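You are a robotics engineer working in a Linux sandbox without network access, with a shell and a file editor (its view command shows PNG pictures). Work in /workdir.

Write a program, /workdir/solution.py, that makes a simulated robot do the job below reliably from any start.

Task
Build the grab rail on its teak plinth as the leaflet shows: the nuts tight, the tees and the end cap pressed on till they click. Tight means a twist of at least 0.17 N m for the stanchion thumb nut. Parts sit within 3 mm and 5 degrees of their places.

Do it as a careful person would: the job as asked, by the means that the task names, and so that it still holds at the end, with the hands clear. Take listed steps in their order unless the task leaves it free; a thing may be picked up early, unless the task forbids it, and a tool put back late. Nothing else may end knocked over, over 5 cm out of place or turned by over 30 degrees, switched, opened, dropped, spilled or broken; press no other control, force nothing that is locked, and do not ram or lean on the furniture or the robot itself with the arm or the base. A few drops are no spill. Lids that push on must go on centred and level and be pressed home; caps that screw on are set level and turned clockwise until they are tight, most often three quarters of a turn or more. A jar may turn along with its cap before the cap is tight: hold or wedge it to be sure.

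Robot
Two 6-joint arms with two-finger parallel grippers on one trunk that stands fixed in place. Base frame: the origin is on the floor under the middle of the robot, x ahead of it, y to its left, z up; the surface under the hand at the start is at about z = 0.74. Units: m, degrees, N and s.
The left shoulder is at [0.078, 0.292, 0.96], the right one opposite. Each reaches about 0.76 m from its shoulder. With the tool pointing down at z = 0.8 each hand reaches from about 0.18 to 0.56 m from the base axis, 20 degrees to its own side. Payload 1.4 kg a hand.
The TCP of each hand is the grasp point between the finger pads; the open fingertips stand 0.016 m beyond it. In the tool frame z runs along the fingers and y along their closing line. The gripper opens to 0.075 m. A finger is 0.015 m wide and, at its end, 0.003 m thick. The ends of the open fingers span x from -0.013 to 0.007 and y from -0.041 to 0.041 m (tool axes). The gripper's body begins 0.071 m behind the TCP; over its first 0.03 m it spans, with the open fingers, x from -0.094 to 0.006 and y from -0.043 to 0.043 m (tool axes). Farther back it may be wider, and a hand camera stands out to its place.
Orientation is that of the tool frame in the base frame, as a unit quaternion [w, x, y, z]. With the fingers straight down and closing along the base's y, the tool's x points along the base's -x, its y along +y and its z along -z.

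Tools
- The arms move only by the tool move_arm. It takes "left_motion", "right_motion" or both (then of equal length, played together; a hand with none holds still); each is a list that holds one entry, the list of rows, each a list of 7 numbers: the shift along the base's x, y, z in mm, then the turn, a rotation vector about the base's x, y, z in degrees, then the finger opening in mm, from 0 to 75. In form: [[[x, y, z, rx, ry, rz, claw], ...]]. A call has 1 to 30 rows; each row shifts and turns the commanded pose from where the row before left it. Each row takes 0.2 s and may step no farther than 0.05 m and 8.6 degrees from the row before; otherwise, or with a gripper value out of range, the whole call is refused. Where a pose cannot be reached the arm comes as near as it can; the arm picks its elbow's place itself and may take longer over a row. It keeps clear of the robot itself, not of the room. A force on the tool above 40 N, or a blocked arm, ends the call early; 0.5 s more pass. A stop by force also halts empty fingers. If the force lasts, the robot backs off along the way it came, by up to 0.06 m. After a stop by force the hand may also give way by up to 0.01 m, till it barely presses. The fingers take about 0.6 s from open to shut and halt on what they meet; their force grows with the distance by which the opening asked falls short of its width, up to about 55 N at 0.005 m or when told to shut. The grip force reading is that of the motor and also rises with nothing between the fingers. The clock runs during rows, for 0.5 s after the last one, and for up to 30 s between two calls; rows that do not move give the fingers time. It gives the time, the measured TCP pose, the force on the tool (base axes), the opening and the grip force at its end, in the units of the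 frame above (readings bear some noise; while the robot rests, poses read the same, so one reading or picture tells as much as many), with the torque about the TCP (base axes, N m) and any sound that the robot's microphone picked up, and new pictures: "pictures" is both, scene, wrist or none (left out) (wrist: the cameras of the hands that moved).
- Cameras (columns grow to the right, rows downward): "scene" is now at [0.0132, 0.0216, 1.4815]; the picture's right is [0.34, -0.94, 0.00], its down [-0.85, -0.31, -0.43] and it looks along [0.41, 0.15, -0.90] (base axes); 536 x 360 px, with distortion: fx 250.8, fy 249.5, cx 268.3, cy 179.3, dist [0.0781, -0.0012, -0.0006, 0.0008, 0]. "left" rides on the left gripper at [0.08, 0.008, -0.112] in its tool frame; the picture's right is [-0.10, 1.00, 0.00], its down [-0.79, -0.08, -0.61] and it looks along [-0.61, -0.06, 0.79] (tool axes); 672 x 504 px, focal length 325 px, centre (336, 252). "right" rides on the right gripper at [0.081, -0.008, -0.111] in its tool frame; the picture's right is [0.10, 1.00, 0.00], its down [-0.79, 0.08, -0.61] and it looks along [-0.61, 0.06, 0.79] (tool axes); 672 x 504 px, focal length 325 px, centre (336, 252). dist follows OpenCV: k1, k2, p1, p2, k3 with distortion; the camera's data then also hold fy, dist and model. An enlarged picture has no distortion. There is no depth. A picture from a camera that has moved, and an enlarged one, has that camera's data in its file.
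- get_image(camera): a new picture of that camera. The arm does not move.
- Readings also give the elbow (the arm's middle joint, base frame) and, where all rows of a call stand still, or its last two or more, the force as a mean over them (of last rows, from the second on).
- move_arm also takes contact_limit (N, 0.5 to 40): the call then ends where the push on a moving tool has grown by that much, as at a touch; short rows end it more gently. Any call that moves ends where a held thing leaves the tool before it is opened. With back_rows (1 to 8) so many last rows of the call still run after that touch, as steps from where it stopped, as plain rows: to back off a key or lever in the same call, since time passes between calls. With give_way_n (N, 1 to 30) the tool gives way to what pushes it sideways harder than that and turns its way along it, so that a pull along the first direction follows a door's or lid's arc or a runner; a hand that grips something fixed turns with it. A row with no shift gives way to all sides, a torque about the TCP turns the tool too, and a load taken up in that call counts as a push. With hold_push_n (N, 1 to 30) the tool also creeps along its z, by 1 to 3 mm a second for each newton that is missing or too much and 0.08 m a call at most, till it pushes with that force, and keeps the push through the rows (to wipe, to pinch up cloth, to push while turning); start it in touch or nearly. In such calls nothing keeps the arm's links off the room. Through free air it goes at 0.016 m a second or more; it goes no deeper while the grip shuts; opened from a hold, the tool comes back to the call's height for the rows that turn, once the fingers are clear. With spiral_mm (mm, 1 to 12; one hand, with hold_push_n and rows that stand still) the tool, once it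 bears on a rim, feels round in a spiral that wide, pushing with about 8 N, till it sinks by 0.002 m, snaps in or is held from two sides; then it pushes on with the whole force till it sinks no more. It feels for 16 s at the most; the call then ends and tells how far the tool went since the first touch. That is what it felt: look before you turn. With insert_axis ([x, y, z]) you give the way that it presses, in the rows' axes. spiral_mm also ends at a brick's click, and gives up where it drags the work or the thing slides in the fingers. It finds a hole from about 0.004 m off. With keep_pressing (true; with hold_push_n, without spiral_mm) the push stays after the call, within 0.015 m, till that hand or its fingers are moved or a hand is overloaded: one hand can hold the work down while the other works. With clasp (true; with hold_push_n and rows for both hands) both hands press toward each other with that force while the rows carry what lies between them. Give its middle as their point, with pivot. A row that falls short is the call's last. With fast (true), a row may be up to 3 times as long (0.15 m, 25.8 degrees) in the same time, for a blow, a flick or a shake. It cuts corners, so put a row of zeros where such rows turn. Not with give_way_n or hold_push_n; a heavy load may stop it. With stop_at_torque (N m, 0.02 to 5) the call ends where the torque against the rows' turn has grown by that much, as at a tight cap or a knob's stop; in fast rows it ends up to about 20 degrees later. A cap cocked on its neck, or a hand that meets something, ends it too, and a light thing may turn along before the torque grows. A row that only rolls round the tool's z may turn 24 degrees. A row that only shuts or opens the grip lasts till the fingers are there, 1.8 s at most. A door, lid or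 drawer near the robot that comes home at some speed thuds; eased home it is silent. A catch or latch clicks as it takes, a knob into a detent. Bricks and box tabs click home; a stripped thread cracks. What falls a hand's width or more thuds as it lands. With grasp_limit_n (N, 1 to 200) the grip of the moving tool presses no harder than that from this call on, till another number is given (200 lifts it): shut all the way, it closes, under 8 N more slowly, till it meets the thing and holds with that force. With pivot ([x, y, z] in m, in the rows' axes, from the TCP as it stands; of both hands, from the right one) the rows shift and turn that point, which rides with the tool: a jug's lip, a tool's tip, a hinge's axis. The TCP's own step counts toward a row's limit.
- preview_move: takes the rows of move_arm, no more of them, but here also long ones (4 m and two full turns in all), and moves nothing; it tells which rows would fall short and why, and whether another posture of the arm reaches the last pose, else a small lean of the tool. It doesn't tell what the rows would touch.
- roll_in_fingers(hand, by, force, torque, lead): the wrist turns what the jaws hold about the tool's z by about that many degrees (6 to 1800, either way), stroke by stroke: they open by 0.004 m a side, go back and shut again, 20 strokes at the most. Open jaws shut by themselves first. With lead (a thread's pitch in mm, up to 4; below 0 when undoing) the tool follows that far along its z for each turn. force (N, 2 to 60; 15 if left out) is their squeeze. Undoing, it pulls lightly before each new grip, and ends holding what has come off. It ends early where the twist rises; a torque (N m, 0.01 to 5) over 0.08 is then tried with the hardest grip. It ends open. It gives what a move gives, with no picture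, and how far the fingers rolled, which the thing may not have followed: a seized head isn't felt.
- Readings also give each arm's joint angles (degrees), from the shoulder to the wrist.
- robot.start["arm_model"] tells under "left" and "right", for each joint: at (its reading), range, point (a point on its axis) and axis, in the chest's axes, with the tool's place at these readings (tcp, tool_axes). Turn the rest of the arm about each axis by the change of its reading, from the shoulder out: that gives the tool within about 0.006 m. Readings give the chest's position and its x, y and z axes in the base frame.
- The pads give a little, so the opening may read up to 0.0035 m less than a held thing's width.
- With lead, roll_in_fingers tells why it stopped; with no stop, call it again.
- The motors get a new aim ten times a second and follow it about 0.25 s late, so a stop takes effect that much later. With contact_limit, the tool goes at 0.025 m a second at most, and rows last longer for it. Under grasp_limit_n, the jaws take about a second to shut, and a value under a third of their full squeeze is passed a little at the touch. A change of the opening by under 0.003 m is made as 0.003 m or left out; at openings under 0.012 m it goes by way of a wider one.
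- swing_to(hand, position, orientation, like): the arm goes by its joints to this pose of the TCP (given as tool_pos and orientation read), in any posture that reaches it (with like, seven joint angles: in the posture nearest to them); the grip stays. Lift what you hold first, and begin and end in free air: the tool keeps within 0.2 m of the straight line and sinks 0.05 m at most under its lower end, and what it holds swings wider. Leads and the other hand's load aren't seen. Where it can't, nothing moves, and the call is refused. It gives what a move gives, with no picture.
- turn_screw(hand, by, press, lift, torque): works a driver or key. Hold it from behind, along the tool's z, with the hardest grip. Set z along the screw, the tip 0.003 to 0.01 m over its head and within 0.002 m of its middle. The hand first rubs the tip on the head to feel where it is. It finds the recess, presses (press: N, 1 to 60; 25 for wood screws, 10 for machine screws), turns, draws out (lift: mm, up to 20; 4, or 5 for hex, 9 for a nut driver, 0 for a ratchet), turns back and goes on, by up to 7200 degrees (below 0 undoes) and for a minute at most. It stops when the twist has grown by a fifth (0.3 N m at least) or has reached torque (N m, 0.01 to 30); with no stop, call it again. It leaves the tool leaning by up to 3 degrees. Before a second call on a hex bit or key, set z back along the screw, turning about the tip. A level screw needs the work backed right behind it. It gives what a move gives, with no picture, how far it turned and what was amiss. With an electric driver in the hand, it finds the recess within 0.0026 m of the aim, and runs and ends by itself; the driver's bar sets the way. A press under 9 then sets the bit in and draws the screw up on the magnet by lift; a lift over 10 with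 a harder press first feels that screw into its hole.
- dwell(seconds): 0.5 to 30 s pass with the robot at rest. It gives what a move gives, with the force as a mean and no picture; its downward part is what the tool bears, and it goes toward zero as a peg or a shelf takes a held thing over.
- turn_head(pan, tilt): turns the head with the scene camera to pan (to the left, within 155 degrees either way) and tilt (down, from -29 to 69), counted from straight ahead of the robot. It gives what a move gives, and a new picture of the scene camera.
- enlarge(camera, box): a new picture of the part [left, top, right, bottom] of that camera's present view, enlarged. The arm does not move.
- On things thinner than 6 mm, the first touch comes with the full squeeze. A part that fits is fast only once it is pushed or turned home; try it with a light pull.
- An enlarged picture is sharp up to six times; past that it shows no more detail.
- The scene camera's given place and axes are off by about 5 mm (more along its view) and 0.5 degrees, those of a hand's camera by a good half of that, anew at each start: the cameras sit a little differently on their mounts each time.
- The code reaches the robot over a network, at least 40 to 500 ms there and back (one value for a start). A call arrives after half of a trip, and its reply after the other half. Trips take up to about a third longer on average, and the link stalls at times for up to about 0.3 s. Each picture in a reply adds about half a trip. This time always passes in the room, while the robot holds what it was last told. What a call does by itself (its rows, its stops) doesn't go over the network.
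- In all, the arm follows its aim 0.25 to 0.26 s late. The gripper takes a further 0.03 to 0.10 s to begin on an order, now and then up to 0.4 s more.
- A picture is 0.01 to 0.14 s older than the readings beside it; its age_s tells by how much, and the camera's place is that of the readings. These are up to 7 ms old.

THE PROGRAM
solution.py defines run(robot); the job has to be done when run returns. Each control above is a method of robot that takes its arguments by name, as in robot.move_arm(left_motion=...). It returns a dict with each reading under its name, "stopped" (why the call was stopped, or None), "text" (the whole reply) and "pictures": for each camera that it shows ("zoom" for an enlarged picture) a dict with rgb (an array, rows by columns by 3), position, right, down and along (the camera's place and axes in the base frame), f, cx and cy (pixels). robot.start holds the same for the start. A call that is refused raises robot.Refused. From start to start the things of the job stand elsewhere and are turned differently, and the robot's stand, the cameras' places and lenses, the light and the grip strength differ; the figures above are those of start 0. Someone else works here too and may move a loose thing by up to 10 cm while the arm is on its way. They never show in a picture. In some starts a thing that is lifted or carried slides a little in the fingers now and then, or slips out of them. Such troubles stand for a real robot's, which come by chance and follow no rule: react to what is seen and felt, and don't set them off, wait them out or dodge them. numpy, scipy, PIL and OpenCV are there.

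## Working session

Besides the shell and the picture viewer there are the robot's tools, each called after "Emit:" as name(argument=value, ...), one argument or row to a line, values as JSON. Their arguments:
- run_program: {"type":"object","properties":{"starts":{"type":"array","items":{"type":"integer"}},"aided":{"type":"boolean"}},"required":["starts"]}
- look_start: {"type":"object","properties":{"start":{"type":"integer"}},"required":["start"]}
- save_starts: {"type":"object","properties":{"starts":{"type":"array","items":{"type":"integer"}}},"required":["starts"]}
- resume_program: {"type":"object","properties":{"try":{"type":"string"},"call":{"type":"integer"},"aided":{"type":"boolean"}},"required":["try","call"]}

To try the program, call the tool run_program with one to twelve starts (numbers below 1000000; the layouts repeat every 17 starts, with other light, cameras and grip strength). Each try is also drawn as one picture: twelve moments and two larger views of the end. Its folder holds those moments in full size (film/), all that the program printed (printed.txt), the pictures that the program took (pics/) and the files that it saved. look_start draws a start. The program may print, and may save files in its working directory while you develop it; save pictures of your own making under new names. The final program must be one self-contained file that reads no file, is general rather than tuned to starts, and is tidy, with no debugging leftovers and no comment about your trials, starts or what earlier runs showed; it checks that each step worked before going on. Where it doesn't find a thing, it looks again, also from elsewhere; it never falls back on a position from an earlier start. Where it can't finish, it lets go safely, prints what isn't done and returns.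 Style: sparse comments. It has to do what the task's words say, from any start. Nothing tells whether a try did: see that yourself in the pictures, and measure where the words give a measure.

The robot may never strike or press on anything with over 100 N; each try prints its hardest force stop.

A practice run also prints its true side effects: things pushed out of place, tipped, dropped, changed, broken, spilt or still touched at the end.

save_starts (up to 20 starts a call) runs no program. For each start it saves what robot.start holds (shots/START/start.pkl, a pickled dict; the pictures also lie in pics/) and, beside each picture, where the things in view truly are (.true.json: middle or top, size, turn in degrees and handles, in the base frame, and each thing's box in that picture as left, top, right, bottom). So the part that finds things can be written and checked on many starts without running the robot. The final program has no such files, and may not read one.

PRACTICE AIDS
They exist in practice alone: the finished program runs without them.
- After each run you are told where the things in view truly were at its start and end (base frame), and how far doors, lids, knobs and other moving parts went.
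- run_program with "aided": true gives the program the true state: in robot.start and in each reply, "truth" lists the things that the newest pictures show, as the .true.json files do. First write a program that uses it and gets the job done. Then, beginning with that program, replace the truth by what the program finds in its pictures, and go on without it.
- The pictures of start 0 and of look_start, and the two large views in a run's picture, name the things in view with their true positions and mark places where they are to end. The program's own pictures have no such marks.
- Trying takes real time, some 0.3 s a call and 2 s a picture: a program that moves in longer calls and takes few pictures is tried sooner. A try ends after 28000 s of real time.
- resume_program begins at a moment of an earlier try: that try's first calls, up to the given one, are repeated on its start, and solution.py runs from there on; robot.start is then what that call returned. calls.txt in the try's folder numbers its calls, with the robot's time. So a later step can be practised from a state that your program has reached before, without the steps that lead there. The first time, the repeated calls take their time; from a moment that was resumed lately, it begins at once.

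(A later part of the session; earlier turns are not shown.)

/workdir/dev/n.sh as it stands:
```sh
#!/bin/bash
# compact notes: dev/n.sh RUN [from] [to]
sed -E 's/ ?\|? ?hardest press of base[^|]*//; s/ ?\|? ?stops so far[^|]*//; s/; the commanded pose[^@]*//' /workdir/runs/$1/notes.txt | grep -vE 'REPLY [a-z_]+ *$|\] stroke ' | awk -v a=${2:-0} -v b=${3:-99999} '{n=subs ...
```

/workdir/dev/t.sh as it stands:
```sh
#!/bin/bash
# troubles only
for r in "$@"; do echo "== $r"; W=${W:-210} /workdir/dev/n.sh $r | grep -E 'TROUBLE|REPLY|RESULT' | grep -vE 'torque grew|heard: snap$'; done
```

Emit:
run_program(
  starts=[208,209,210,211,212,213,214,215,216,202,206],
  aided=true,
)

```text
start 208: the program ran to its end; ended at 1994 s after 1076 calls; force stops 0; side effects: none; picture: runs/068_start208/film.png
truly, at the start (base frame, m): teak plinth middle [0.239, 0.114, 0.763], turned -100.0 degrees; stanchion pad middle [0.245, 0.312, 0.744], turned -84.0 degrees; rail stanchion middle [0.272, 0.411, 0.773], turned -117.0 degrees; stanchion pad middle [0.24, -0.085, 0.744], turned -93.0 degrees; rail stanchion middle [0.211, -0.161, 0.773], turned -78.0 degrees; leather grip middle [0.455, 0.143, 0.769], turned 178.0 degrees; grab rail tube middle [0.398, 0.153, 0.764], turned 178.0 degrees; tee fitting middle [0.527, 0.395, 0.755], turned -28.0 degrees; tee fitting middle [0.365, -0.103, 0.755], turned -113.0 degrees; stanchion thumb nut middle [0.452, 0.284, 0.747], turned -62.0 degrees; stanchion thumb nut middle [0.397, 0.345, 0.747], turned -97.0 degrees; stanchion thumb nut middle [0.471, -0.064, 0.747], turned 178.0 degrees; stanchion thumb nut middle [0.436, -0.181, 0.747], turned -26.0 degrees; rail end cap middle [0.486, -0.157, 0.753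], turned 82.0 degrees; tube rest middle [0.427, 0.144, 0.755], turned -92.0 degrees; blue vinyl bolster middle [0.275, -0.318, 0.759], turned 0.0 degrees
truly, at the end (base frame, m): teak plinth middle [0.297, 0.112, 0.763], turned -88.0 degrees; stanchion pad middle [0.292, 0.211, 0.767], turned -88.0 degrees; rail stanchion middle [0.292, 0.211, 0.804], turned -88.0 degrees; stanchion pad middle [0.301, 0.012, 0.767], turned -87.0 degrees; rail stanchion middle [0.3, 0.012, 0.804], turned -87.0 degrees; leather grip middle [0.296, 0.113, 0.85], turned -178.0 degrees; grab rail tube middle [0.296, 0.115, 0.851], turned -178.0 degrees; tee fitting middle [0.292, 0.211, 0.842], turned 92.0 degrees; tee fitting middle [0.3, 0.012, 0.842], turned 92.0 degrees; stanchion thumb nut middle [0.243, 0.209, 0.782], turned 147.0 degrees; stanchion thumb nut middle [0.342, 0.214, 0.782], turned -126.0 degrees; stanchion thumb nut middle [0.251, 0.01, 0.782], turned 148.0 degrees; stanchion thumb nut middle [0.351, 0.014, 0.782], turned -14.0 degrees; rail end cap middle [0.302, -0.024, 0.851], turned -178.0 degrees; white vinyl pleat middle [0.36, -0.318, 0.756], turned 0.0 degrees; blue vinyl bolster middle [0.275, -0.318, 0.759], turned 0.0 degrees
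The grab rail is built.

start 209: the program ran to its end; ended at 1500 s after 771 calls; force stops 0; side effects: none; picture: runs/068_start209/film.png
truly, at the start (base frame, m): teak plinth middle [0.416, 0.147, 0.763], turned -92.0 degrees; stanchion pad middle [0.372, 0.343, 0.744], turned -85.0 degrees; rail stanchion middle [0.418, 0.409, 0.773], turned -92.0 degrees; stanchion pad middle [0.394, -0.058, 0.744], turned -96.0 degrees; rail stanchion middle [0.362, -0.162, 0.773], turned -108.0 degrees; leather grip middle [0.595, 0.199, 0.769], turned -177.0 degrees; grab rail tube middle [0.536, 0.205, 0.764], turned -177.0 degrees; tee fitting middle [0.535, 0.419, 0.755], turned 106.0 degrees; tee fitting middle [0.504, -0.145, 0.755], turned 104.0 degrees; stanchion thumb nut middle [0.6, 0.457, 0.747], turned -71.0 degrees; stanchion thumb nut middle [0.584, -0.238, 0.747], turned 161.0 degrees; stanchion thumb nut middle [0.609, -0.067, 0.747], turned 150.0 degrees; rail end cap middle [0.621, -0.001, 0.753], turned -137.0 degrees; teal vinyl pleat middle [0.34, -0.318, 0.756], turned 0.0 degrees; blue vinyl bolster middle [0.425, -0.318, 0.759], turned 0.0 degrees; tube rest middle [0.566, 0.198, 0.755], turned -87.0 degrees
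truly, at the end (base frame, m): teak plinth middle [0.416, 0.147, 0.763], turned -92.0 degrees; stanchion pad middle [0.419, 0.246, 0.767], turned -92.0 degrees; rail stanchion middle [0.418, 0.246, 0.804], turned -92.0 degrees; stanchion pad middle [0.414, 0.047, 0.767], turned -92.0 degrees; rail stanchion middle [0.412, 0.047, 0.804], turned -92.0 degrees; leather grip middle [0.595, 0.199, 0.769], turned -177.0 degrees; grab rail tube middle [0.536, 0.205, 0.764], turned -177.0 degrees; tee fitting middle [0.418, 0.246, 0.842], turned 88.0 degrees; stanchion thumb nut middle [0.369, 0.248, 0.782], turned 85.0 degrees; stanchion thumb nut middle [0.469, 0.245, 0.782], turned -45.0 degrees; stanchion thumb nut middle [0.463, 0.045, 0.782], turned 168.0 degrees; stanchion thumb nut middle [0.363, 0.049, 0.782], turned 159.0 degrees; rail end cap middle [0.621, -0.001, 0.753], turned -137.0 degrees; teal vinyl pleat middle [0.34, -0.318, 0.756], turned 0.0 degrees; blue vinyl bolster middle [0.425, -0.318, 0.759], turned 0.0 degrees; white vinyl pleat middle [0.51, -0.318, 0.756], turned 0.0 degrees
Stopped at the right tee: no tee is to be seen. Not done: the right tee, the grip and the tube, the end cap, centring the grip

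start 210: the program ran to its end; ended at 1560 s after 861 calls; force stops 0; side effects: none; picture: runs/068_start210/film.png
truly, at the start (base frame, m): teak plinth middle [0.287, 0.066, 0.763], turned -84.0 degrees; stanchion pad middle [0.28, 0.275, 0.744], turned -90.0 degrees; rail stanchion middle [0.297, 0.379, 0.773], turned -148.0 degrees; stanchion pad middle [0.305, -0.129, 0.744], turned -92.0 degrees; rail stanchion middle [0.266, -0.196, 0.773], turned -84.0 degrees; leather grip middle [0.481, 0.115, 0.769], turned 176.0 degrees; grab rail tube middle [0.423, 0.127, 0.764], turned 176.0 degrees; tee fitting middle [0.401, 0.329, 0.755], turned 171.0 degrees; tee fitting middle [0.474, -0.068, 0.755], turned 102.0 degrees; stanchion thumb nut middle [0.479, 0.296, 0.747], turned -76.0 degrees; stanchion thumb nut middle [0.478, 0.359, 0.747], turned -72.0 degrees; stanchion thumb nut middle [0.46, -0.16, 0.747], turned 19.0 degrees; rail end cap middle [0.496, -0.233, 0.753], turned 10.0 degrees; tube rest middle [0.452, 0.117, 0.755], turned -94.0 degrees; blue vinyl bolster middle [0.325, -0.368, 0.759], turned 0.0 degrees; teal vinyl pleat middle [0.24, -0.368, 0.756], turned 0.0 degrees
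truly, at the end (base frame, m): teak plinth middle [0.299, 0.066, 0.763], turned -92.0 degrees; stanchion pad middle [0.302, 0.165, 0.767], turned -91.0 degrees; rail stanchion middle [0.301, 0.165, 0.804], turned -91.0 degrees; stanchion pad middle [0.297, -0.034, 0.767], turned -92.0 degrees; rail stanchion middle [0.296, -0.034, 0.804], turned -91.0 degrees; leather grip middle [0.298, 0.066, 0.85], turned -1.0 degrees; grab rail tube middle [0.298, 0.069, 0.851], turned 179.0 degrees; tee fitting middle [0.301, 0.165, 0.842], turned 88.0 degrees; tee fitting middle [0.296, -0.034, 0.842], turned 88.0 degrees; stanchion thumb nut middle [0.252, 0.167, 0.782], turned -168.0 degrees; stanchion thumb nut middle [0.352, 0.164, 0.782], turned -124.0 degrees; stanchion thumb nut middle [0.346, -0.036, 0.782], turned -159.0 degrees; stanchion thumb nut middle [0.246, -0.033, 0.782], turned 67.0 degrees; rail end cap middle [0.295, -0.07, 0.851], turned -1.0 degrees; blue vinyl bolster middle [0.325, -0.368, 0.759], turned 0.0 degrees; teal vinyl pleat middle [0.24, -0.368, 0.756], turned 0.0 degrees
The grab rail is built.

start 211: the program ran to its end; ended at 1539 s after 849 calls; force stops 0; side effects: none; picture: runs/068_start211/film.png
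truly, at the start (base frame, m): teak plinth middle [0.429, 0.027, 0.763], turned -97.0 degrees; stanchion pad middle [0.453, 0.221, 0.744], turned -91.0 degrees; rail stanchion middle [0.41, 0.319, 0.773], turned 124.0 degrees; stanchion pad middle [0.528, -0.174, 0.744], turned -98.0 degrees; rail stanchion middle [0.438, -0.248, 0.773], turned -89.0 degrees; leather grip middle [0.622, 0.028, 0.769], turned 179.0 degrees; grab rail tube middle [0.564, 0.037, 0.764], turned 179.0 degrees; tee fitting middle [0.531, 0.332, 0.755], turned -27.0 degrees; tee fitting middle [0.584, -0.27, 0.755], turned -152.0 degrees; stanchion thumb nut middle [0.596, 0.245, 0.747], turned 30.0 degrees; stanchion thumb nut middle [0.646, 0.255, 0.747], turned 72.0 degrees; stanchion thumb nut middle [0.759, -0.186, 0.747], turned 155.0 degrees; stanchion thumb nut middle [0.458, -0.302, 0.747], turned 110.0 degrees; rail end cap middle [0.654, -0.191, 0.753], turned -56.0 degrees; teal vinyl pleat middle [0.39, -0.418, 0.756], turned 0.0 degrees; blue vinyl bolster middle [0.475, -0.418, 0.759], turned 0.0 degrees
truly, at the end (base frame, m): teak plinth middle [0.428, 0.026, 0.763], turned -97.0 degrees; stanchion pad middle [0.44, 0.125, 0.767], turned -97.0 degrees; rail stanchion middle [0.44, 0.125, 0.804], turned 83.0 degrees; stanchion pad middle [0.416, -0.072, 0.767], turned -97.0 degrees; rail stanchion middle [0.415, -0.072, 0.804], turned -97.0 degrees; leather grip middle [0.427, 0.027, 0.85], turned 173.0 degrees; grab rail tube middle [0.427, 0.029, 0.851], turned 173.0 degrees; tee fitting middle [0.44, 0.125, 0.842], turned 83.0 degrees; tee fitting middle [0.415, -0.072, 0.842], turned 83.0 degrees; stanchion thumb nut middle [0.39, 0.132, 0.782], turned -89.0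 degrees; stanchion thumb nut middle [0.49, 0.119, 0.782], turned 36.0 degrees; stanchion thumb nut middle [0.366, -0.067, 0.782], turned -163.0 degrees; rail end cap middle [0.41, -0.109, 0.851], turned 173.0 degrees; teal vinyl pleat middle [0.39, -0.418, 0.756], turned 0.0 degrees; blue vinyl bolster middle [0.475, -0.418, 0.759], turned 0.0 degrees
Stopped at centring the grip: the tube and its cap are not home. Not done: centring the grip

start 212: the program ran to its end; ended at 1251 s after 682 calls; force stops 0; side effects: none; picture: runs/068_start212/film.png
truly, at the start (base frame, m): teak plinth middle [0.319, 0.079, 0.763], turned -90.0 degrees; stanchion pad middle [0.328, 0.295, 0.744], turned -71.0 degrees; rail stanchion middle [0.446, 0.351, 0.773], turned -7.0 degrees; stanchion pad middle [0.274, -0.116, 0.744], turned -94.0 degrees; rail stanchion middle [0.277, -0.188, 0.773], turned -96.0 degrees; leather grip middle [0.491, 0.075, 0.769], turned -180.0 degrees; grab rail tube middle [0.433, 0.083, 0.764], turned -180.0 degrees; tee fitting middle [0.365, 0.404, 0.755], turned 2.0 degrees; tee fitting middle [0.382, -0.117, 0.755], turned -25.0 degrees; stanchion thumb nut middle [0.509, 0.221, 0.747], turned 136.0 degrees; stanchion thumb nut middle [0.531, 0.299, 0.747], turned -172.0 degrees; stanchion thumb nut middle [0.468, -0.172, 0.747], turned -165.0 degrees; stanchion thumb nut middle [0.456, -0.225, 0.747], turned -169.0 degrees; rail end cap middle [0.404, -0.222, 0.753], turned -78.0 degrees; tube rest middle [0.462, 0.075, 0.755], turned -90.0 degrees; blue vinyl bolster middle [0.325, -0.368, 0.759], turned 0.0 degrees
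truly, at the end (base frame, m): teak plinth middle [0.319, 0.079, 0.763], turned -90.0 degrees; stanchion pad middle [0.318, 0.179, 0.767], turned -90.0 degrees; rail stanchion middle [0.318, 0.179, 0.804], turned -89.0 degrees; stanchion pad middle [0.32, -0.02, 0.767], turned -90.0 degrees; rail stanchion middle [0.319, -0.02, 0.804], turned -90.0 degrees; leather grip middle [0.319, 0.079, 0.85], turned 0.0 degrees; grab rail tube middle [0.319, 0.083, 0.851], turned -180.0 degrees; tee fitting middle [0.318, 0.179, 0.842], turned 90.0 degrees; tee fitting middle [0.319, -0.02, 0.842], turned -90.0 degrees; stanchion thumb nut middle [0.268, 0.179, 0.782], turned 61.0 degrees; stanchion thumb nut middle [0.368, 0.18, 0.782], turned 137.0 degrees; stanchion thumb nut middle [0.269, -0.021, 0.782], turned -97.0 degrees; stanchion thumb nut middle [0.369, -0.02, 0.782], turned -140.0 degrees; rail end cap middle [0.319, -0.057, 0.851], turned 0.0 degrees; blue vinyl bolster middle [0.325, -0.368, 0.759], turned 0.0 degrees; white vinyl pleat middle [0.41, -0.368, 0.756], turned 0.0 degrees
The grab rail is built.

start 213: the program ran to its end; ended at 1366 s after 721 calls; force stops 2, the hardest at 56 N; side effects: none; picture: runs/068_start213/film.png
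truly, at the start (base frame, m): teak plinth middle [0.258, 0.073, 0.763], turned -91.0 degrees; stanchion pad middle [0.235, 0.267, 0.744], turned -79.0 degrees; rail stanchion middle [0.206, 0.356, 0.773], turned -106.0 degrees; stanchion pad middle [0.282, -0.112, 0.744], turned -84.0 degrees; rail stanchion middle [0.216, -0.185, 0.773], turned -99.0 degrees; leather grip middle [0.441, 0.075, 0.769], turned -180.0 degrees; grab rail tube middle [0.383, 0.083, 0.764], turned -180.0 degrees; tee fitting middle [0.356, 0.292, 0.755], turned 107.0 degrees; tee fitting middle [0.329, -0.199, 0.755], turned 80.0 degrees; stanchion thumb nut middle [0.439, 0.263, 0.747], turned 10.0 degrees; stanchion thumb nut middle [0.538, 0.361, 0.747], turned 97.0 degrees; stanchion thumb nut middle [0.434, -0.187, 0.747], turned 34.0 degrees; stanchion thumb nut middle [0.552, -0.173, 0.747], turned -100.0 degrees; rail end cap middle [0.445, -0.08, 0.753], turned -33.0 degrees; tube rest middle [0.412, 0.075, 0.755], turned -90.0 degrees; blue vinyl bolster middle [0.275, -0.368, 0.759], turned 0.0 degrees
truly, at the end (base frame, m): teak plinth middle [0.297, 0.071, 0.763], turned -92.0 degrees; stanchion pad middle [0.3, 0.17, 0.767], turned -92.0 degrees; rail stanchion middle [0.301, 0.17, 0.804], turned -92.0 degrees; stanchion pad middle [0.293, -0.029, 0.767], turned -92.0 degrees; rail stanchion middle [0.292, -0.029, 0.804], turned -92.0 degrees; leather grip middle [0.456, 0.074, 0.769], turned 180.0 degrees; grab rail tube middle [0.397, 0.081, 0.764], turned -180.0 degrees; tee fitting middle [0.301, 0.169, 0.842], turned 88.0 degrees; tee fitting middle [0.305, -0.188, 0.765], turned 48.0 degrees; stanchion thumb nut middle [0.25, 0.172, 0.782], turned 77.0 degrees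; stanchion thumb nut middle [0.35, 0.169, 0.782], turned 68.0 degrees; stanchion thumb nut middle [0.343, -0.031, 0.782], turned 41.0 degrees; stanchion thumb nut middle [0.243, -0.028, 0.782], turned 88.0 degrees; rail end cap middle [0.445, -0.08, 0.753], turned -33.0 degrees; blue vinyl bolster middle [0.275, -0.368, 0.759], turned 0.0 degrees; white vinyl pleat middle [0.36, -0.368, 0.756], turned 0.0 degrees
Stopped at the right tee: the right arm did not get there. Not done: the right tee, the grip and the tube, the end cap, centring the grip
While letting go: the right arm did not get there
While letting go: the right arm did not get there

start 214: the program ran to its end; ended at 1193 s after 568 calls; force stops 0; side effects: wj plinth on the floor; wj pad0 on the floor; wj stanchion0 on the floor; wj pad1 on the floor; wj stanchion1 on the floor; wj rail nut1 on the floor; picture: runs/068_start214/film.png
truly, at the start (base frame, m): teak plinth middle [0.394, 0.134, 0.763], turned -91.0 degrees; stanchion pad middle [0.392, 0.329, 0.744], turned -88.0 degrees; rail stanchion middle [0.369, 0.39, 0.773], turned -92.0 degrees; stanchion pad middle [0.425, -0.058, 0.744], turned -103.0 degrees; rail stanchion middle [0.377, -0.137, 0.773], turned -95.0 degrees; leather grip middle [0.599, 0.144, 0.769], turned -178.0 degrees; grab rail tube middle [0.541, 0.15, 0.764], turned -178.0 degrees; tee fitting middle [0.644, 0.377, 0.755], turned -53.0 degrees; tee fitting middle [0.526, -0.175, 0.755], turned 11.0 degrees; stanchion thumb nut middle [0.399, 0.448, 0.747], turned -4.0 degrees; stanchion thumb nut middle [0.424, -0.196, 0.747], turned -18.0 degrees; stanchion thumb nut middle [0.586, -0.173, 0.747], turned -60.0 degrees; rail end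 cap middle [0.597, -0.099, 0.753], turned 55.0 degrees; teal vinyl pleat middle [0.34, -0.318, 0.756], turned 0.0 degrees; blue vinyl bolster middle [0.425, -0.318, 0.759], turned 0.0 degrees; backrest backer middle [0.42, -0.605, 0.754], turned -90.0 degrees
truly, at the end (base frame, m): teak plinth middle [0.208, 0.358, 0.061], turned -31.0 degrees; stanchion pad middle [0.122, 0.408, 0.057], turned -31.0 degrees; rail stanchion middle [0.108, 0.386, 0.031], turned -31.0 degrees; stanchion pad middle [0.292, 0.303, 0.057], turned -32.0 degrees; rail stanchion middle [0.278, 0.282, 0.031], turned -32.0 degrees; leather grip middle [0.599, 0.144, 0.769], turned -178.0 degrees; grab rail tube middle [0.541, 0.15, 0.764], turned -178.0 degrees; tee fitting middle [0.416, 0.291, 1.161], turned -83.0 degrees; tee fitting middle [0.526, -0.175, 0.755], turned 11.0 degrees; stanchion thumb nut middle [0.135, 0.431, 0.013], turned 24.0 degrees; stanchion thumb nut middle [0.267, 0.263, 0.08], turned -73.0 degrees; stanchion thumb nut middle [0.306, 0.327, 0.013], turned -108.0 degrees; rail end cap middle [0.597, -0.099, 0.753], turned 55.0 degrees; teal vinyl pleat middle [0.34, -0.318, 0.756], turned 0.0 degrees; blue vinyl bolster middle [0.425, -0.318, 0.759], turned 0.0 degrees
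Stopped at the left tee: stopped in row 15 (left hand): the arm was blocked; the commanded pose is now the measured one. Not done: the left tee, the right tee, the grip and the tube, the end cap, centring the grip
While letting go: the left arm did not get there
While letting go: stopped in row 11 (left hand): the arm was blocked; the commanded pose is now the measured one

start 215: the program ran to its end; ended at 1896 s after 1083 calls; force stops 0; side effects: none; picture: runs/068_start215/film.png
truly, at the start (base frame, m): teak plinth middle [0.217, 0.118, 0.763], turned -87.0 degrees; stanchion pad middle [0.224, 0.321, 0.744], turned -95.0 degrees; rail stanchion middle [0.231, 0.411, 0.773], turned -93.0 degrees; stanchion pad middle [0.208, -0.088, 0.744], turned -91.0 degrees; rail stanchion middle [0.225, -0.175, 0.773], turned 71.0 degrees; leather grip middle [0.416, 0.163, 0.769], turned -172.0 degrees; grab rail tube middle [0.358, 0.163, 0.764], turned -172.0 degrees; tee fitting middle [0.41, 0.43, 0.755], turned 44.0 degrees; tee fitting middle [0.392, -0.048, 0.765], turned -93.0 degrees; stanchion thumb nut middle [0.482, 0.41, 0.747], turned -22.0 degrees; stanchion thumb nut middle [0.442, 0.314, 0.747], turned 79.0 degrees; stanchion thumb nut middle [0.443, -0.139, 0.747], turned -167.0 degrees; stanchion thumb nut middle [0.334, -0.142, 0.747], turned -82.0 degrees; rail end cap middle [0.447, -0.025, 0.753], turned 141.0 degrees; tube rest middle [0.388, 0.159, 0.755], turned -82.0 degrees; blue vinyl bolster middle [0.275, -0.318, 0.759], turned 0.0 degrees
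truly, at the end (base frame, m): teak plinth middle [0.286, 0.116, 0.763], turned -88.0 degrees; stanchion pad middle [0.282, 0.216, 0.767], turned -89.0 degrees; rail stanchion middle [0.282, 0.215, 0.804], turned -88.0 degrees; stanchion pad middle [0.289, 0.016, 0.767], turned -88.0 degrees; rail stanchion middle [0.289, 0.015, 0.804], turned 92.0 degrees; leather grip middle [0.285, 0.117, 0.85], turned -178.0 degrees; grab rail tube middle [0.285, 0.119, 0.851], turned -178.0 degrees; tee fitting middle [0.282, 0.215, 0.842], turned 92.0 degrees; tee fitting middle [0.288, 0.015, 0.842], turned -88.0 degrees; stanchion thumb nut middle [0.332, 0.218, 0.782], turned -70.0 degrees; stanchion thumb nut middle [0.232, 0.214, 0.782], turned 69.0 degrees; stanchion thumb nut middle [0.339, 0.018, 0.782], turned -156.0 degrees; stanchion thumb nut middle [0.239, 0.014, 0.782], turned -56.0 degrees; rail end cap middle [0.29, -0.02, 0.852], turned 1.0 degrees; white vinyl pleat middle [0.36, -0.318, 0.756], turned 0.0 degrees; blue vinyl bolster middle [0.275, -0.318, 0.759], turned 0.0 degrees
The grab rail is built.

start 216: the program ran to its end; ended at 1638 s after 725 calls; force stops 0; side effects: none; picture: runs/068_start216/film.png
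truly, at the start (base frame, m): teak plinth middle [0.381, 0.047, 0.763], turned -89.0 degrees; stanchion pad middle [0.392, 0.231, 0.744], turned -89.0 degrees; rail stanchion middle [0.406, 0.345, 0.773], turned 93.0 degrees; stanchion pad middle [0.371, -0.19, 0.744], turned -103.0 degrees; rail stanchion middle [0.399, -0.283, 0.773], turned -95.0 degrees; leather grip middle [0.571, 0.064, 0.769], turned 174.0 degrees; grab rail tube middle [0.514, 0.079, 0.764], turned 174.0 degrees; tee fitting middle [0.541, 0.269, 0.755], turned -113.0 degrees; tee fitting middle [0.511, -0.206, 0.755], turned -67.0 degrees; stanchion thumb nut middle [0.358, 0.284, 0.747], turned 178.0 degrees; stanchion thumb nut middle [0.657, 0.214, 0.747], turned 7.0 degrees; stanchion thumb nut middle [0.61, -0.088, 0.747], turned 107.0 degrees; stanchion thumb nut middle [0.582, -0.22, 0.747], turned 106.0 degrees; rail end cap middle [0.623, -0.168, 0.753], turned 12.0 degrees; tube rest middle [0.543, 0.067, 0.755], turned -96.0 degrees; teal vinyl pleat middle [0.34, -0.418, 0.756], turned 0.0 degrees
truly, at the end (base frame, m): teak plinth middle [0.381, 0.047, 0.763], turned -89.0 degrees; stanchion pad middle [0.378, 0.146, 0.767], turned -89.0 degrees; rail stanchion middle [0.378, 0.147, 0.804], turned 91.0 degrees; stanchion pad middle [0.383, -0.053, 0.767], turned -89.0 degrees; rail stanchion middle [0.382, -0.052, 0.804], turned -89.0 degrees; leather grip middle [0.38, 0.047, 0.85], turned 1.0 degrees; grab rail tube middle [0.38, 0.051, 0.851], turned 1.0 degrees; tee fitting middle [0.378, 0.147, 0.842], turned 91.0 degrees; tee fitting middle [0.382, -0.052, 0.842], turned -89.0 degrees; stanchion thumb nut middle [0.428, 0.148, 0.782], turned 145.0 degrees; stanchion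 thumb nut middle [0.328, 0.145, 0.782], turned 4.0 degrees; stanchion thumb nut middle [0.333, -0.054, 0.782], turned 113.0 degrees; stanchion thumb nut middle [0.433, -0.052, 0.782], turned 119.0 degrees; rail end cap middle [0.383, -0.089, 0.851], turned 1.0 degrees; teal vinyl pleat middle [0.34, -0.418, 0.756], turned 0.0 degrees; blue vinyl bolster middle [0.425, -0.418, 0.759], turned 0.0 degrees
The grab rail is built.

start 202: the program ran to its end; ended at 1525 s after 756 calls; force stops 0; side effects: none; picture: runs/068_start202/film.png
truly, at the start (base frame, m): teak plinth middle [0.41, 0.135, 0.763], turned 94.0 degrees; stanchion pad middle [0.422, 0.32, 0.744], turned -92.0 degrees; rail stanchion middle [0.471, 0.407, 0.773], turned -109.0 degrees; stanchion pad middle [0.368, -0.063, 0.744], turned -102.0 degrees; rail stanchion middle [0.35, -0.143, 0.773], turned -90.0 degrees; leather grip middle [0.599, 0.131, 0.769], turned 178.0 degrees; grab rail tube middle [0.541, 0.141, 0.764], turned 178.0 degrees; tee fitting middle [0.682, 0.329, 0.755], turned 32.0 degrees; tee fitting middle [0.487, -0.101, 0.755], turned -60.0 degrees; stanchion thumb nut middle [0.36, 0.471, 0.747], turned -180.0 degrees; stanchion thumb nut middle [0.468, -0.186, 0.747], turned -84.0 degrees; stanchion thumb nut middle [0.617, -0.115, 0.747], turned 35.0 degrees; rail end cap middle [0.563, -0.051, 0.753], turned 53.0 degrees; teal vinyl pleat middle [0.34, -0.318, 0.756], turned 0.0 degrees; blue vinyl bolster middle [0.425, -0.318, 0.759], turned 0.0 degrees; backrest backer middle [0.42, -0.605, 0.754], turned -90.0 degrees
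truly, at the end (base frame, m): teak plinth middle [0.409, 0.135, 0.763], turned 94.0 degrees; stanchion pad middle [0.402, 0.235, 0.767], turned -85.0 degrees; rail stanchion middle [0.401, 0.234, 0.804], turned -86.0 degrees; stanchion pad middle [0.416, 0.035, 0.767], turned -86.0 degrees; rail stanchion middle [0.416, 0.035, 0.804], turned -86.0 degrees; leather grip middle [0.408, 0.136, 0.85], turned 4.0 degrees; grab rail tube middle [0.408, 0.138, 0.851], turned -176.0 degrees; tee fitting middle [0.401, 0.234, 0.842], turned 95.0 degrees; tee fitting middle [0.416, 0.035, 0.842], turned 94.0 degrees; stanchion thumb nut middle [0.351, 0.231, 0.782], turned -122.0 degrees; stanchion thumb nut middle [0.451, 0.239, 0.782], turned 156.0 degrees; stanchion thumb nut middle [0.466, 0.039, 0.782], turned -70.0 degrees; stanchion thumb nut middle [0.367, 0.032, 0.782], turned 29.0 degrees; rail end cap middle [0.418, -0.001, 0.851], turned -176.0 degrees; teal vinyl pleat middle [0.34, -0.318, 0.756], turned 0.0 degrees; blue vinyl bolster middle [0.425, -0.318, 0.759], turned 0.0 degrees
The grab rail is built.

start 206: the program ran to its end; ended at 615 s after 333 calls; force stops 0; side effects: none; picture: runs/068_start206/film.png
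truly, at the start (base frame, m): teak plinth middle [0.254, 0.108, 0.763], turned -84.0 degrees; stanchion pad middle [0.236, 0.355, 0.744], turned 94.0 degrees; rail stanchion middle [0.284, 0.441, 0.773], turned -65.0 degrees; stanchion pad middle [0.228, -0.099, 0.744], turned -79.0 degrees; rail stanchion middle [0.295, -0.171, 0.773], turned -86.0 degrees; leather grip middle [0.443, 0.108, 0.769], turned -179.0 degrees; grab rail tube middle [0.385, 0.115, 0.764], turned -179.0 degrees; tee fitting middle [0.4, 0.464, 0.755], turned 129.0 degrees; tee fitting middle [0.461, -0.212, 0.755], turned -176.0 degrees; stanchion thumb nut middle [0.45, 0.341, 0.747], turned -135.0 degrees; stanchion thumb nut middle [0.421, 0.395, 0.747], turned 21.0 degrees; stanchion thumb nut middle [0.419, -0.063, 0.747], turned 32.0 degrees; stanchion thumb nut middle [0.504, -0.123, 0.747], turned -24.0 degrees; rail end cap middle [0.333, -0.082, 0.753], turned 12.0 degrees; tube rest middle [0.414, 0.107, 0.755], turned -89.0 degrees; grab rail leaflet middle [0.616, 0.179, 0.873], turned -99.0 degrees
truly, at the end (base frame, m): teak plinth middle [0.299, 0.108, 0.763], turned -87.0 degrees; stanchion pad middle [0.294, 0.208, 0.767], turned 93.0 degrees; rail stanchion middle [0.324, 0.339, 0.755], turned 110.0 degrees; stanchion pad middle [0.304, 0.009, 0.767], turned -87.0 degrees; rail stanchion middle [0.294, 0.207, 0.804], turned -87.0 degrees; leather grip middle [0.454, 0.108, 0.769], turned -179.0 degrees; grab rail tube middle [0.396, 0.115, 0.764], turned -179.0 degrees; tee fitting middle [0.4, 0.464, 0.755], turned 129.0 degrees; tee fitting middle [0.461, -0.212, 0.755], turned -176.0 degrees; stanchion thumb nut middle [0.45, 0.341, 0.747], turned -135.0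 degrees; stanchion thumb nut middle [0.421, 0.395, 0.747], turned 21.0 degrees; stanchion thumb nut middle [0.419, -0.063, 0.747], turned 32.0 degrees; stanchion thumb nut middle [0.504, -0.123, 0.747], turned -24.0 degrees; rail end cap middle [0.334, -0.075, 0.753], turned 19.0 degrees; white vinyl pleat middle [0.36, -0.318, 0.756], turned 0.0 degrees; blue vinyl bolster middle [0.275, -0.318, 0.759], turned 0.0 degrees
Stopped at the right stanchion: no stanchion is to be seen. Not done: the right stanchion, nut 1, nut 2, nut 3, nut 4, the left tee, the right tee, the grip and the tube, the end cap, centring the grip
```

```bash
cd /workdir && W=230 dev/t.sh 068_start208 068_start209 068_start210 068_start211 068_start212 068_start213 068_start214 068_start215 068_start216 068_start202 068_start206
```

```text
== 068_start208
[16 33s] REPLY move_arm left hand out of reach, approached as far as the arm can: row 7 (row 7: the arm would meet the robot's body; short by 0.005 m and 5.0 degrees) @ ['overlook', 'take_view', 'travel', 'follow']
[627 1204s] REPLY move_arm heard: snap @ 
[669 1280s] REPLY move_arm heard: snap @ 
[792 1490s] REPLY move_arm heard: snap @ 
[816 1534s] RESULT 0.875 [   0.1 -125.3  111.9]
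[826 1554s] TROUBLE finish Failed the tube and its cap are not home @ finish 
[909 1702s] RESULT 1.875 [  -0.2 -123.5  112.2]
[909 1702s] TROUBLE finish Failed the grip has slid off the middle @ finish 
[961 1791s] RESULT 2.875 [  -0.1 -122.9  111.9]
[961 1791s] TROUBLE finish Failed the grip has slid off the middle @ finish 
[1012 1880s] RESULT 2.625 [  -0.  -123.3  112.3]
[1012 1880s] TROUBLE finish Failed the grip has slid off the middle @ finish 
[1076 1994s] RESULT 1.0 [   0.  -125.   111.4]
== 068_start209
[151 256s] TROUBLE fasten Missing the nut is not in the fingers as it should be @ fasten>set_nut>enter>line_up>_m>measure 
[164 280s] REPLY move_arm stopped in row 11 (left hand): the force on the tool changed by as much as was asked@ 
[555 1098s] REPLY move_arm heard: snap @ 
[595 1182s] TROUBLE set_tee Missing the plinth is not where it was @ set_tee>enter>_m>measure 
[608 1207s] REPLY move_arm stopped in row 9 (right hand): the force on the tool changed by as much as was asked@ 
[632 1250s] REPLY move_arm heard: thud | stopped in row 6 (left hand): the held thing left the tool@ 
[632 1250s] TROUBLE set_tee Stopped stopped in row 6 (left hand): the held thing left the tool@ set_tee>bring>travel>follow>play 
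[658 1299s] REPLY move_arm heard: thud | stopped in row 5 (left hand): the held thing left the tool@ 
[658 1299s] TROUBLE set_tee Stopped stopped in row 5 (left hand): the held thing left the tool@ set_tee>bring>fetch>put_down>travel>follow>play 
[684 1344s] TROUBLE set_tee Missing no tee is to be seen @ set_tee>bring 
[707 1385s] TROUBLE set_tee Missing no tee is to be seen @ set_tee>bring 
[730 1426s] TROUBLE set_tee Missing no tee is to be seen @ set_tee>bring 
== 068_start210
[120 213s] TROUBLE lay Missing the stanchion is not where it was @ lay>bring>fetch>approach 
[666 1223s] REPLY move_arm heard: snap @ 
[719 1326s] REPLY move_arm heard: snap @ 
[835 1514s] REPLY move_arm heard: snap @ 
[861 1560s] RESULT -0.25 [  -0.1 -123.5  112.2]
== 068_start211
[483 986s] REPLY move_arm heard: snap @ 
[527 1060s] REPLY move_arm heard: snap @ 
[652 1258s] REPLY move_arm heard: snap @ 
[676 1304s] RESULT -0.125 [   0.1 -125.7  112.3]
[686 1323s] TROUBLE finish Failed the tube and its cap are not home @ finish 
[704 1344s] RESULT -0.125 [   0.1 -125.8  112.4]
[714 1362s] TROUBLE finish Failed the tube and its cap are not home @ finish 
[732 1382s] RESULT -0.125 [   0.1 -125.7  112.3]
[742 1401s] TROUBLE finish Failed the tube and its cap are not home @ finish 
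[760 1422s] RESULT -0.125 [   0.1 -125.7  112.3]
[770 1440s] TROUBLE finish Failed the tube and its cap are not home @ finish 
[788 1461s] RESULT 0.0 [   0.1 -125.7  112.2]
[798 1480s] TROUBLE finish Failed the tube and its cap are not home @ finish 
[816 1500s] RESULT -0.125 [   0.1 -125.7  112.2]
[826 1518s] TROUBLE finish Failed the tube and its cap are not home @ finish 
== 068_start212
[488 937s] REPLY move_arm heard: snap @ 
[527 1002s] REPLY move_arm heard: snap @ 
[658 1207s] REPLY move_arm heard: snap @ 
[682 1251s] RESULT -0.125 [  -0.  -123.7  112.5]
== 068_start213
[150 268s] REPLY move_arm stopped in row 6 (right hand): the force on the tool passed its limit at 40 N (the readings are from after the stop)@ 
[150 268s] TROUBLE lay Stopped stopped in row 6 (right hand): the force on the tool passed its limit at 40 N (the readings are from after the stop)@ lay>bring>travel>follow>play 
[165 298s] REPLY move_arm stopped in row 4 (right hand): the force on the tool changed by as much as was asked@ 
[672 1297s] REPLY move_arm heard: snap @ 
[688 1330s] REPLY move_arm right hand out of reach, approached as far as the arm can: row 4 (row 4: the arm would meet the robot's body; short by 0.008 m and 0.0 degrees) @ ['put_down', 'withdraw', 'rise', 'glide']
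[690 1334s] REPLY move_arm stopped in row 3 (right hand): the force on the tool passed its limit at 56 N (the readings are from after the stop) (hand on the robot's body)@ 
[690 1334s] TROUBLE set_tee Stopped stopped in row 3 (right hand): the force on the tool passed its limit at 56 N (the readings are from after the stop) (hand on the robot's body)@ set_tee>bring>fetch>approach>travel>follow>play 
[695 1339s] REPLY move_arm right hand out of reach, approached as far as the arm can: row 1 (row 1: the arm would meet the robot's body; short by 0.01 m and 1.0 degrees) @ ['recover', 'recover', 'rise', 'glide']
[696 1340s] TROUBLE set_tee Stopped the right arm did not get there @ recover>recover>rise>glide>play 
[699 1343s] REPLY move_arm right hand out of reach, approached as far as the arm can: row 1 (row 1: the arm would meet the robot's body; short by 0.013 m and 1.0 degrees) @ ['recover', 'recover', 'rise', 'follow']
[700 1344s] TROUBLE set_tee Stopped the right arm did not get there @ recover>recover>rise>follow>play 
[703 1346s] REPLY move_arm right hand out of reach, approached as far as the arm can: row 1 (row 1: the arm would meet the robot's body; short by 0.013 m and 1.0 degrees) @ ['recover', 'recover', 'rise', 'follow']
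[704 1347s] TROUBLE set_tee Stopped the right arm did not get there @ recover>recover>rise>follow>play 
[707 1350s] REPLY move_arm right hand out of reach, approached as far as the arm can: row 1 (row 1: the arm would meet the robot's body; short by 0.012 m and 1.0 degrees) @ ['recover', 'recover', 'rise', 'follow']
[708 1351s] TROUBLE set_tee Stopped the right arm did not get there @ recover>recover>rise>follow>play 
[711 1353s] REPLY move_arm right hand out of reach, approached as far as the arm can: row 1 (row 1: the arm would meet the robot's body; short by 0.013 m and 1.0 degrees) @ ['recover', 'recover', 'rise', 'follow']
[712 1354s] TROUBLE set_tee Stopped the right arm did not get there @ recover>recover>rise>follow>play 
[715 1357s] REPLY move_arm right hand out of reach, approached as far as the arm can: row 1 (row 1: the arm would meet the robot's body; short by 0.011 m and 1.0 degrees) @ ['recover', 'recover', 'rise', 'follow']
[719 1360s] REPLY move_arm right hand out of reach, approached as far as the arm can: row 1 (row 1: the arm would meet the robot's body; short by 0.013 m and 1.0 degrees) @ ['recover', 'recover', 'rise', 'follow']
== 068_start214
[67 126s] TROUBLE lay Missing the pad is not where it was @ lay>bring>fetch>pick 
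[463 1017s] TROUBLE set_tee Missing the tee is not where it was @ set_tee>bring>fetch>approach 
[483 1051s] TROUBLE set_tee Failed the left arm cannot reach @ set_tee>bring>fetch>pick>run_up 
[484 1055s] REPLY move_arm left hand out of reach, approached as far as the arm can: row 1 (row 1: the arm can't take that pose from this posture; short by 0.0 m and 6.0 degrees) @ ['attempt', 'recover', 'recover', 'set_claw']
[485 1056s] TROUBLE set_tee Stopped the left arm did not get there @ recover>recover>set_claw>play 
[503 1087s] TROUBLE set_tee Missing the tee is not where it was @ set_tee>bring>fetch>approach 
[552 1170s] REPLY move_arm heard: snap @ 
[552 1170s] TROUBLE set_tee Failed a tee does not click @ set_tee 
[555 1177s] REPLY move_arm stopped in row 15 (left hand): the arm was blocked@ 
[555 1177s] TROUBLE set_tee Stopped stopped in row 15 (left hand): the arm was blocked@ recover>recover>survey>park>travel>follow>play 
[556 1178s] REPLY swing_to stopped (left hand): the arm was blocked (arm near the robot's body)@ 
[560 1183s] REPLY move_arm left hand out of reach, approached as far as the arm can: row 1 (row 1: the arm would meet the robot's body; short by 0.004 m and 0.0 degrees) @ ['survey', 'park', 'travel', 'follow']
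[564 1190s] REPLY move_arm heard: pop | stopped in row 11 (left hand): the arm was blocked@ 
[565 1192s] REPLY move_arm heard: thud, thud, thud @ 
== 068_start215
[411 725s] TROUBLE fasten Missing the nut is not where it was @ fasten>set_nut>bring>fetch>pick 
[692 1238s] REPLY move_arm heard: snap @ 
[715 1275s] REPLY move_arm heard: snap @ 
[848 1494s] REPLY move_arm heard: snap @ 
[873 1539s] RESULT 1.75 [  -0.  -122.5  111.7]
[873 1539s] TROUBLE finish Failed the grip has slid off the middle @ finish 
[928 1629s] RESULT 3.5 [  -0.1 -120.6  112.5]
[928 1629s] TROUBLE finish Failed the grip has slid off the middle @ finish 
[979 1717s] RESULT 2.375 [   0.2 -122.7  112.2]
[979 1717s] TROUBLE finish Failed the grip has slid off the middle @ finish 
[1031 1806s] RESULT 3.0 [   0.1 -122.1  111.8]
[1031 1806s] TROUBLE finish Failed the grip has slid off the middle @ finish 
[1083 1896s] RESULT 1.0 [  -0.  -123.3  112.2]
== 068_start216
[218 487s] REPLY move_arm stopped in row 1 (left hand): the held thing left the tool@ 
[218 487s] TROUBLE fasten Stopped stopped in row 1 (left hand): the held thing left the tool@ fasten>set_nut>bring>travel>follow>play 
[523 1222s] REPLY move_arm heard: snap @ 
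[564 1306s] REPLY move_arm heard: snap @ 
[701 1585s] REPLY move_arm heard: snap @ 
[725 1636s] RESULT 0.0 [  -0.1 -123.5  112.5]
== 068_start202
[517 1075s] REPLY move_arm heard: snap @ 
[562 1158s] REPLY move_arm heard: snap @ 
[731 1478s] REPLY move_arm heard: snap @ 
[756 1525s] RESULT 0.375 [   0.1 -124.9  111.8]
== 068_start206
[132 230s] REPLY move_arm stopped in row 4 (left hand): the held thing left the tool@ 
[132 230s] TROUBLE lay Stopped stopped in row 4 (left hand): the held thing left the tool@ lay>bring>travel>follow>play 
[181 311s] TROUBLE lay Missing no stanchion is to be seen @ lay>bring 
[204 357s] TROUBLE lay Missing no stanchion is to be seen @ lay>bring 
[226 404s] TROUBLE lay Missing no stanchion is to be seen @ lay>bring 
[248 450s] TROUBLE lay Missing no stanchion is to be seen @ lay>bring 
[270 495s] TROUBLE lay Missing no stanchion is to be seen @ lay>bring 
[292 539s] TROUBLE lay Missing no stanchion is to be seen @ lay>bring 
```

```bash
cd /workdir && W=230 dev/n.sh 068_start214 455 570; grep -E "^\[(46[0-3]|48[0-3]|50[0-3]) " runs/068_start214/all.txt | grep -E "ways|run|part" | cut -c1-200
```

```text
[463 1017s] TROUBLE set_tee Missing the tee is not where it was @ set_tee>bring>fetch>approach 
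[474 1028s] survey [('plinth', 396, 133, 766), ('leaflet', 791, 64, 872), ('tube', 544, 149, 763), ('grip', 603, 142, 769), ('rest', 575, 141, 755), ('tee', 528, -178, 755), ('tee', 619, 349, 765), ('cap', 601, -103, 753)] [268.2 
[477 1040s] ADOPT tee False
[483 1051s] TROUBLE set_tee Failed the left arm cannot reach @ set_tee>bring>fetch>pick>run_up 
[484 1055s] REPLY move_arm left hand out of reach, approached as far as the arm can: row 1 (row 1: the arm can't take that pose from this posture; short by 0.0 m and 6.0 degrees) @ ['attempt', 'recover', 'recover', 'set_claw']
[485 1056s] TROUBLE set_tee Stopped the left arm did not get there @ recover>recover>set_claw>play 
[496 1066s] survey [('plinth', 396, 133, 766), ('leaflet', 791, 64, 872), ('tube', 544, 149, 763), ('grip', 603, 142, 769), ('rest', 575, 141, 756), ('tee', 619, 349, 765), ('tee', 529, -179, 755), ('cap', 601, -103, 753)] [268.2 
[499 1079s] ADOPT tee False
[503 1087s] TROUBLE set_tee Missing the tee is not where it was @ set_tee>bring>fetch>approach 
[514 1099s] survey [('plinth', 396, 133, 766), ('leaflet', 791, 64, 872), ('tube', 544, 149, 763), ('grip', 603, 142, 769), ('rest', 575, 141, 756), ('tee', 619, 349, 765), ('tee', 529, -179, 755), ('cap', 601, -103, 753)] [268.2 
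[517 1112s] ADOPT tee False
[529 1135s] pick tee [ 4.8 -0.2  4.2] [1.4 0.7 1.6] [-12.2  69.7  41.9  59.4  81.2 106. ]
[530 1137s] pick again [ 2.4  0.5 -1. ] [-1.8  0.9  1.8]
[538 1148s] line_up 0 [14.6  0.5 20.4 14.6  0.5 18. ] [ 3.4 -1.1  0. ]
[541 1152s] line_up 1 [ 0.7  0.7 16.   1.   0.7 15.2] [ 1.2 -0.4  0.5]
[543 1154s] ENTRY tee 19.799999999999997 12.0 [ 1.5 -1.1  1.4]
[545 1158s] press 0.25 [(array([-6.1, -0.8, 11.3]), array([ 3.5,  3.4, -1.9, -2.5,  2.5, -0.3]))] 
[546 1160s] press 0.38 [(array([-4. , -0.6, 14.8]), array([ 3.5,  3.5, -2.7, -2.6,  2.9, -0.4]))] 
[547 1161s] press 0.50 [(array([-1.3,  0. , 19.4]), array([ 3.6,  3. , -3.6, -2.6,  2.9, -0.5]))] 
[548 1163s] press 0.62 [(array([-1. , -0.1, 22.2]), array([ 3.9,  3.2, -4.3, -2.6,  3.1, -0.4]))] 
[549 1165s] press 0.75 [(array([-0.4, -0.3, 26.2]), array([ 4. ,  3.2, -5.1, -2.9,  3.3, -0.3]))] 
[550 1167s] press 0.88 [(array([ 0.1,  0. , 29.3]), array([ 2.4,  3.3, -6.8, -3.2,  4. , -0.2]))] 
[551 1168s] press 1.00 [(array([ 2.7, -0.4, 31.8]), array([ 1.5,  2.6, -9.4, -3.4,  4.5, -0.2]))] 
[552 1170s] REPLY move_arm heard: snap @ 
[552 1170s] TROUBLE set_tee Failed a tee does not click @ set_tee 
[555 1177s] REPLY move_arm stopped in row 15 (left hand): the arm was blocked@ 
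[555 1177s] TROUBLE set_tee Stopped stopped in row 15 (left hand): the arm was blocked@ recover>recover>survey>park>travel>follow>play 
[556 1178s] REPLY swing_to stopped (left hand): the arm was blocked (arm near the robot's body)@ 
[560 1183s] REPLY move_arm left hand out of reach, approached as far as the arm can: row 1 (row 1: the arm would meet the robot's body; short by 0.004 m and 0.0 degrees) @ ['survey', 'park', 'travel', 'follow']
[564 1190s] REPLY move_arm heard: pop | stopped in row 11 (left hand): the arm was blocked@ 
[565 1192s] REPLY move_arm heard: thud, thud, thud @ 
[565 1192s] END [('teak plinth', [0.208, 0.358, 0.061], -31.0), ('stanchion pad', [0.122, 0.408, 0.057], -31.0), ('rail stanchion', [0.108, 0.386, 0.031], -31.0), ('stanchion pad', [0.292, 0.303, 0.057], -32.0), ('rail stanchion',
[463 1017s]    ways tee [0.35, 0.08, 0.16]
[481 1048s]    ways tee [0.9, 0.16, 0.31]
[483 1051s]    ways tee [0.52, 0.15, 0.32]
[483 1051s] TROUBLE set_tee Failed the left arm cannot reach @ set_tee>bring>fetch>pick>run_up 
[501 1084s]    ways tee [0.58, 0.16, 0.31]
[503 1087s]    ways tee [0.3, 0.12, 0.24]
```

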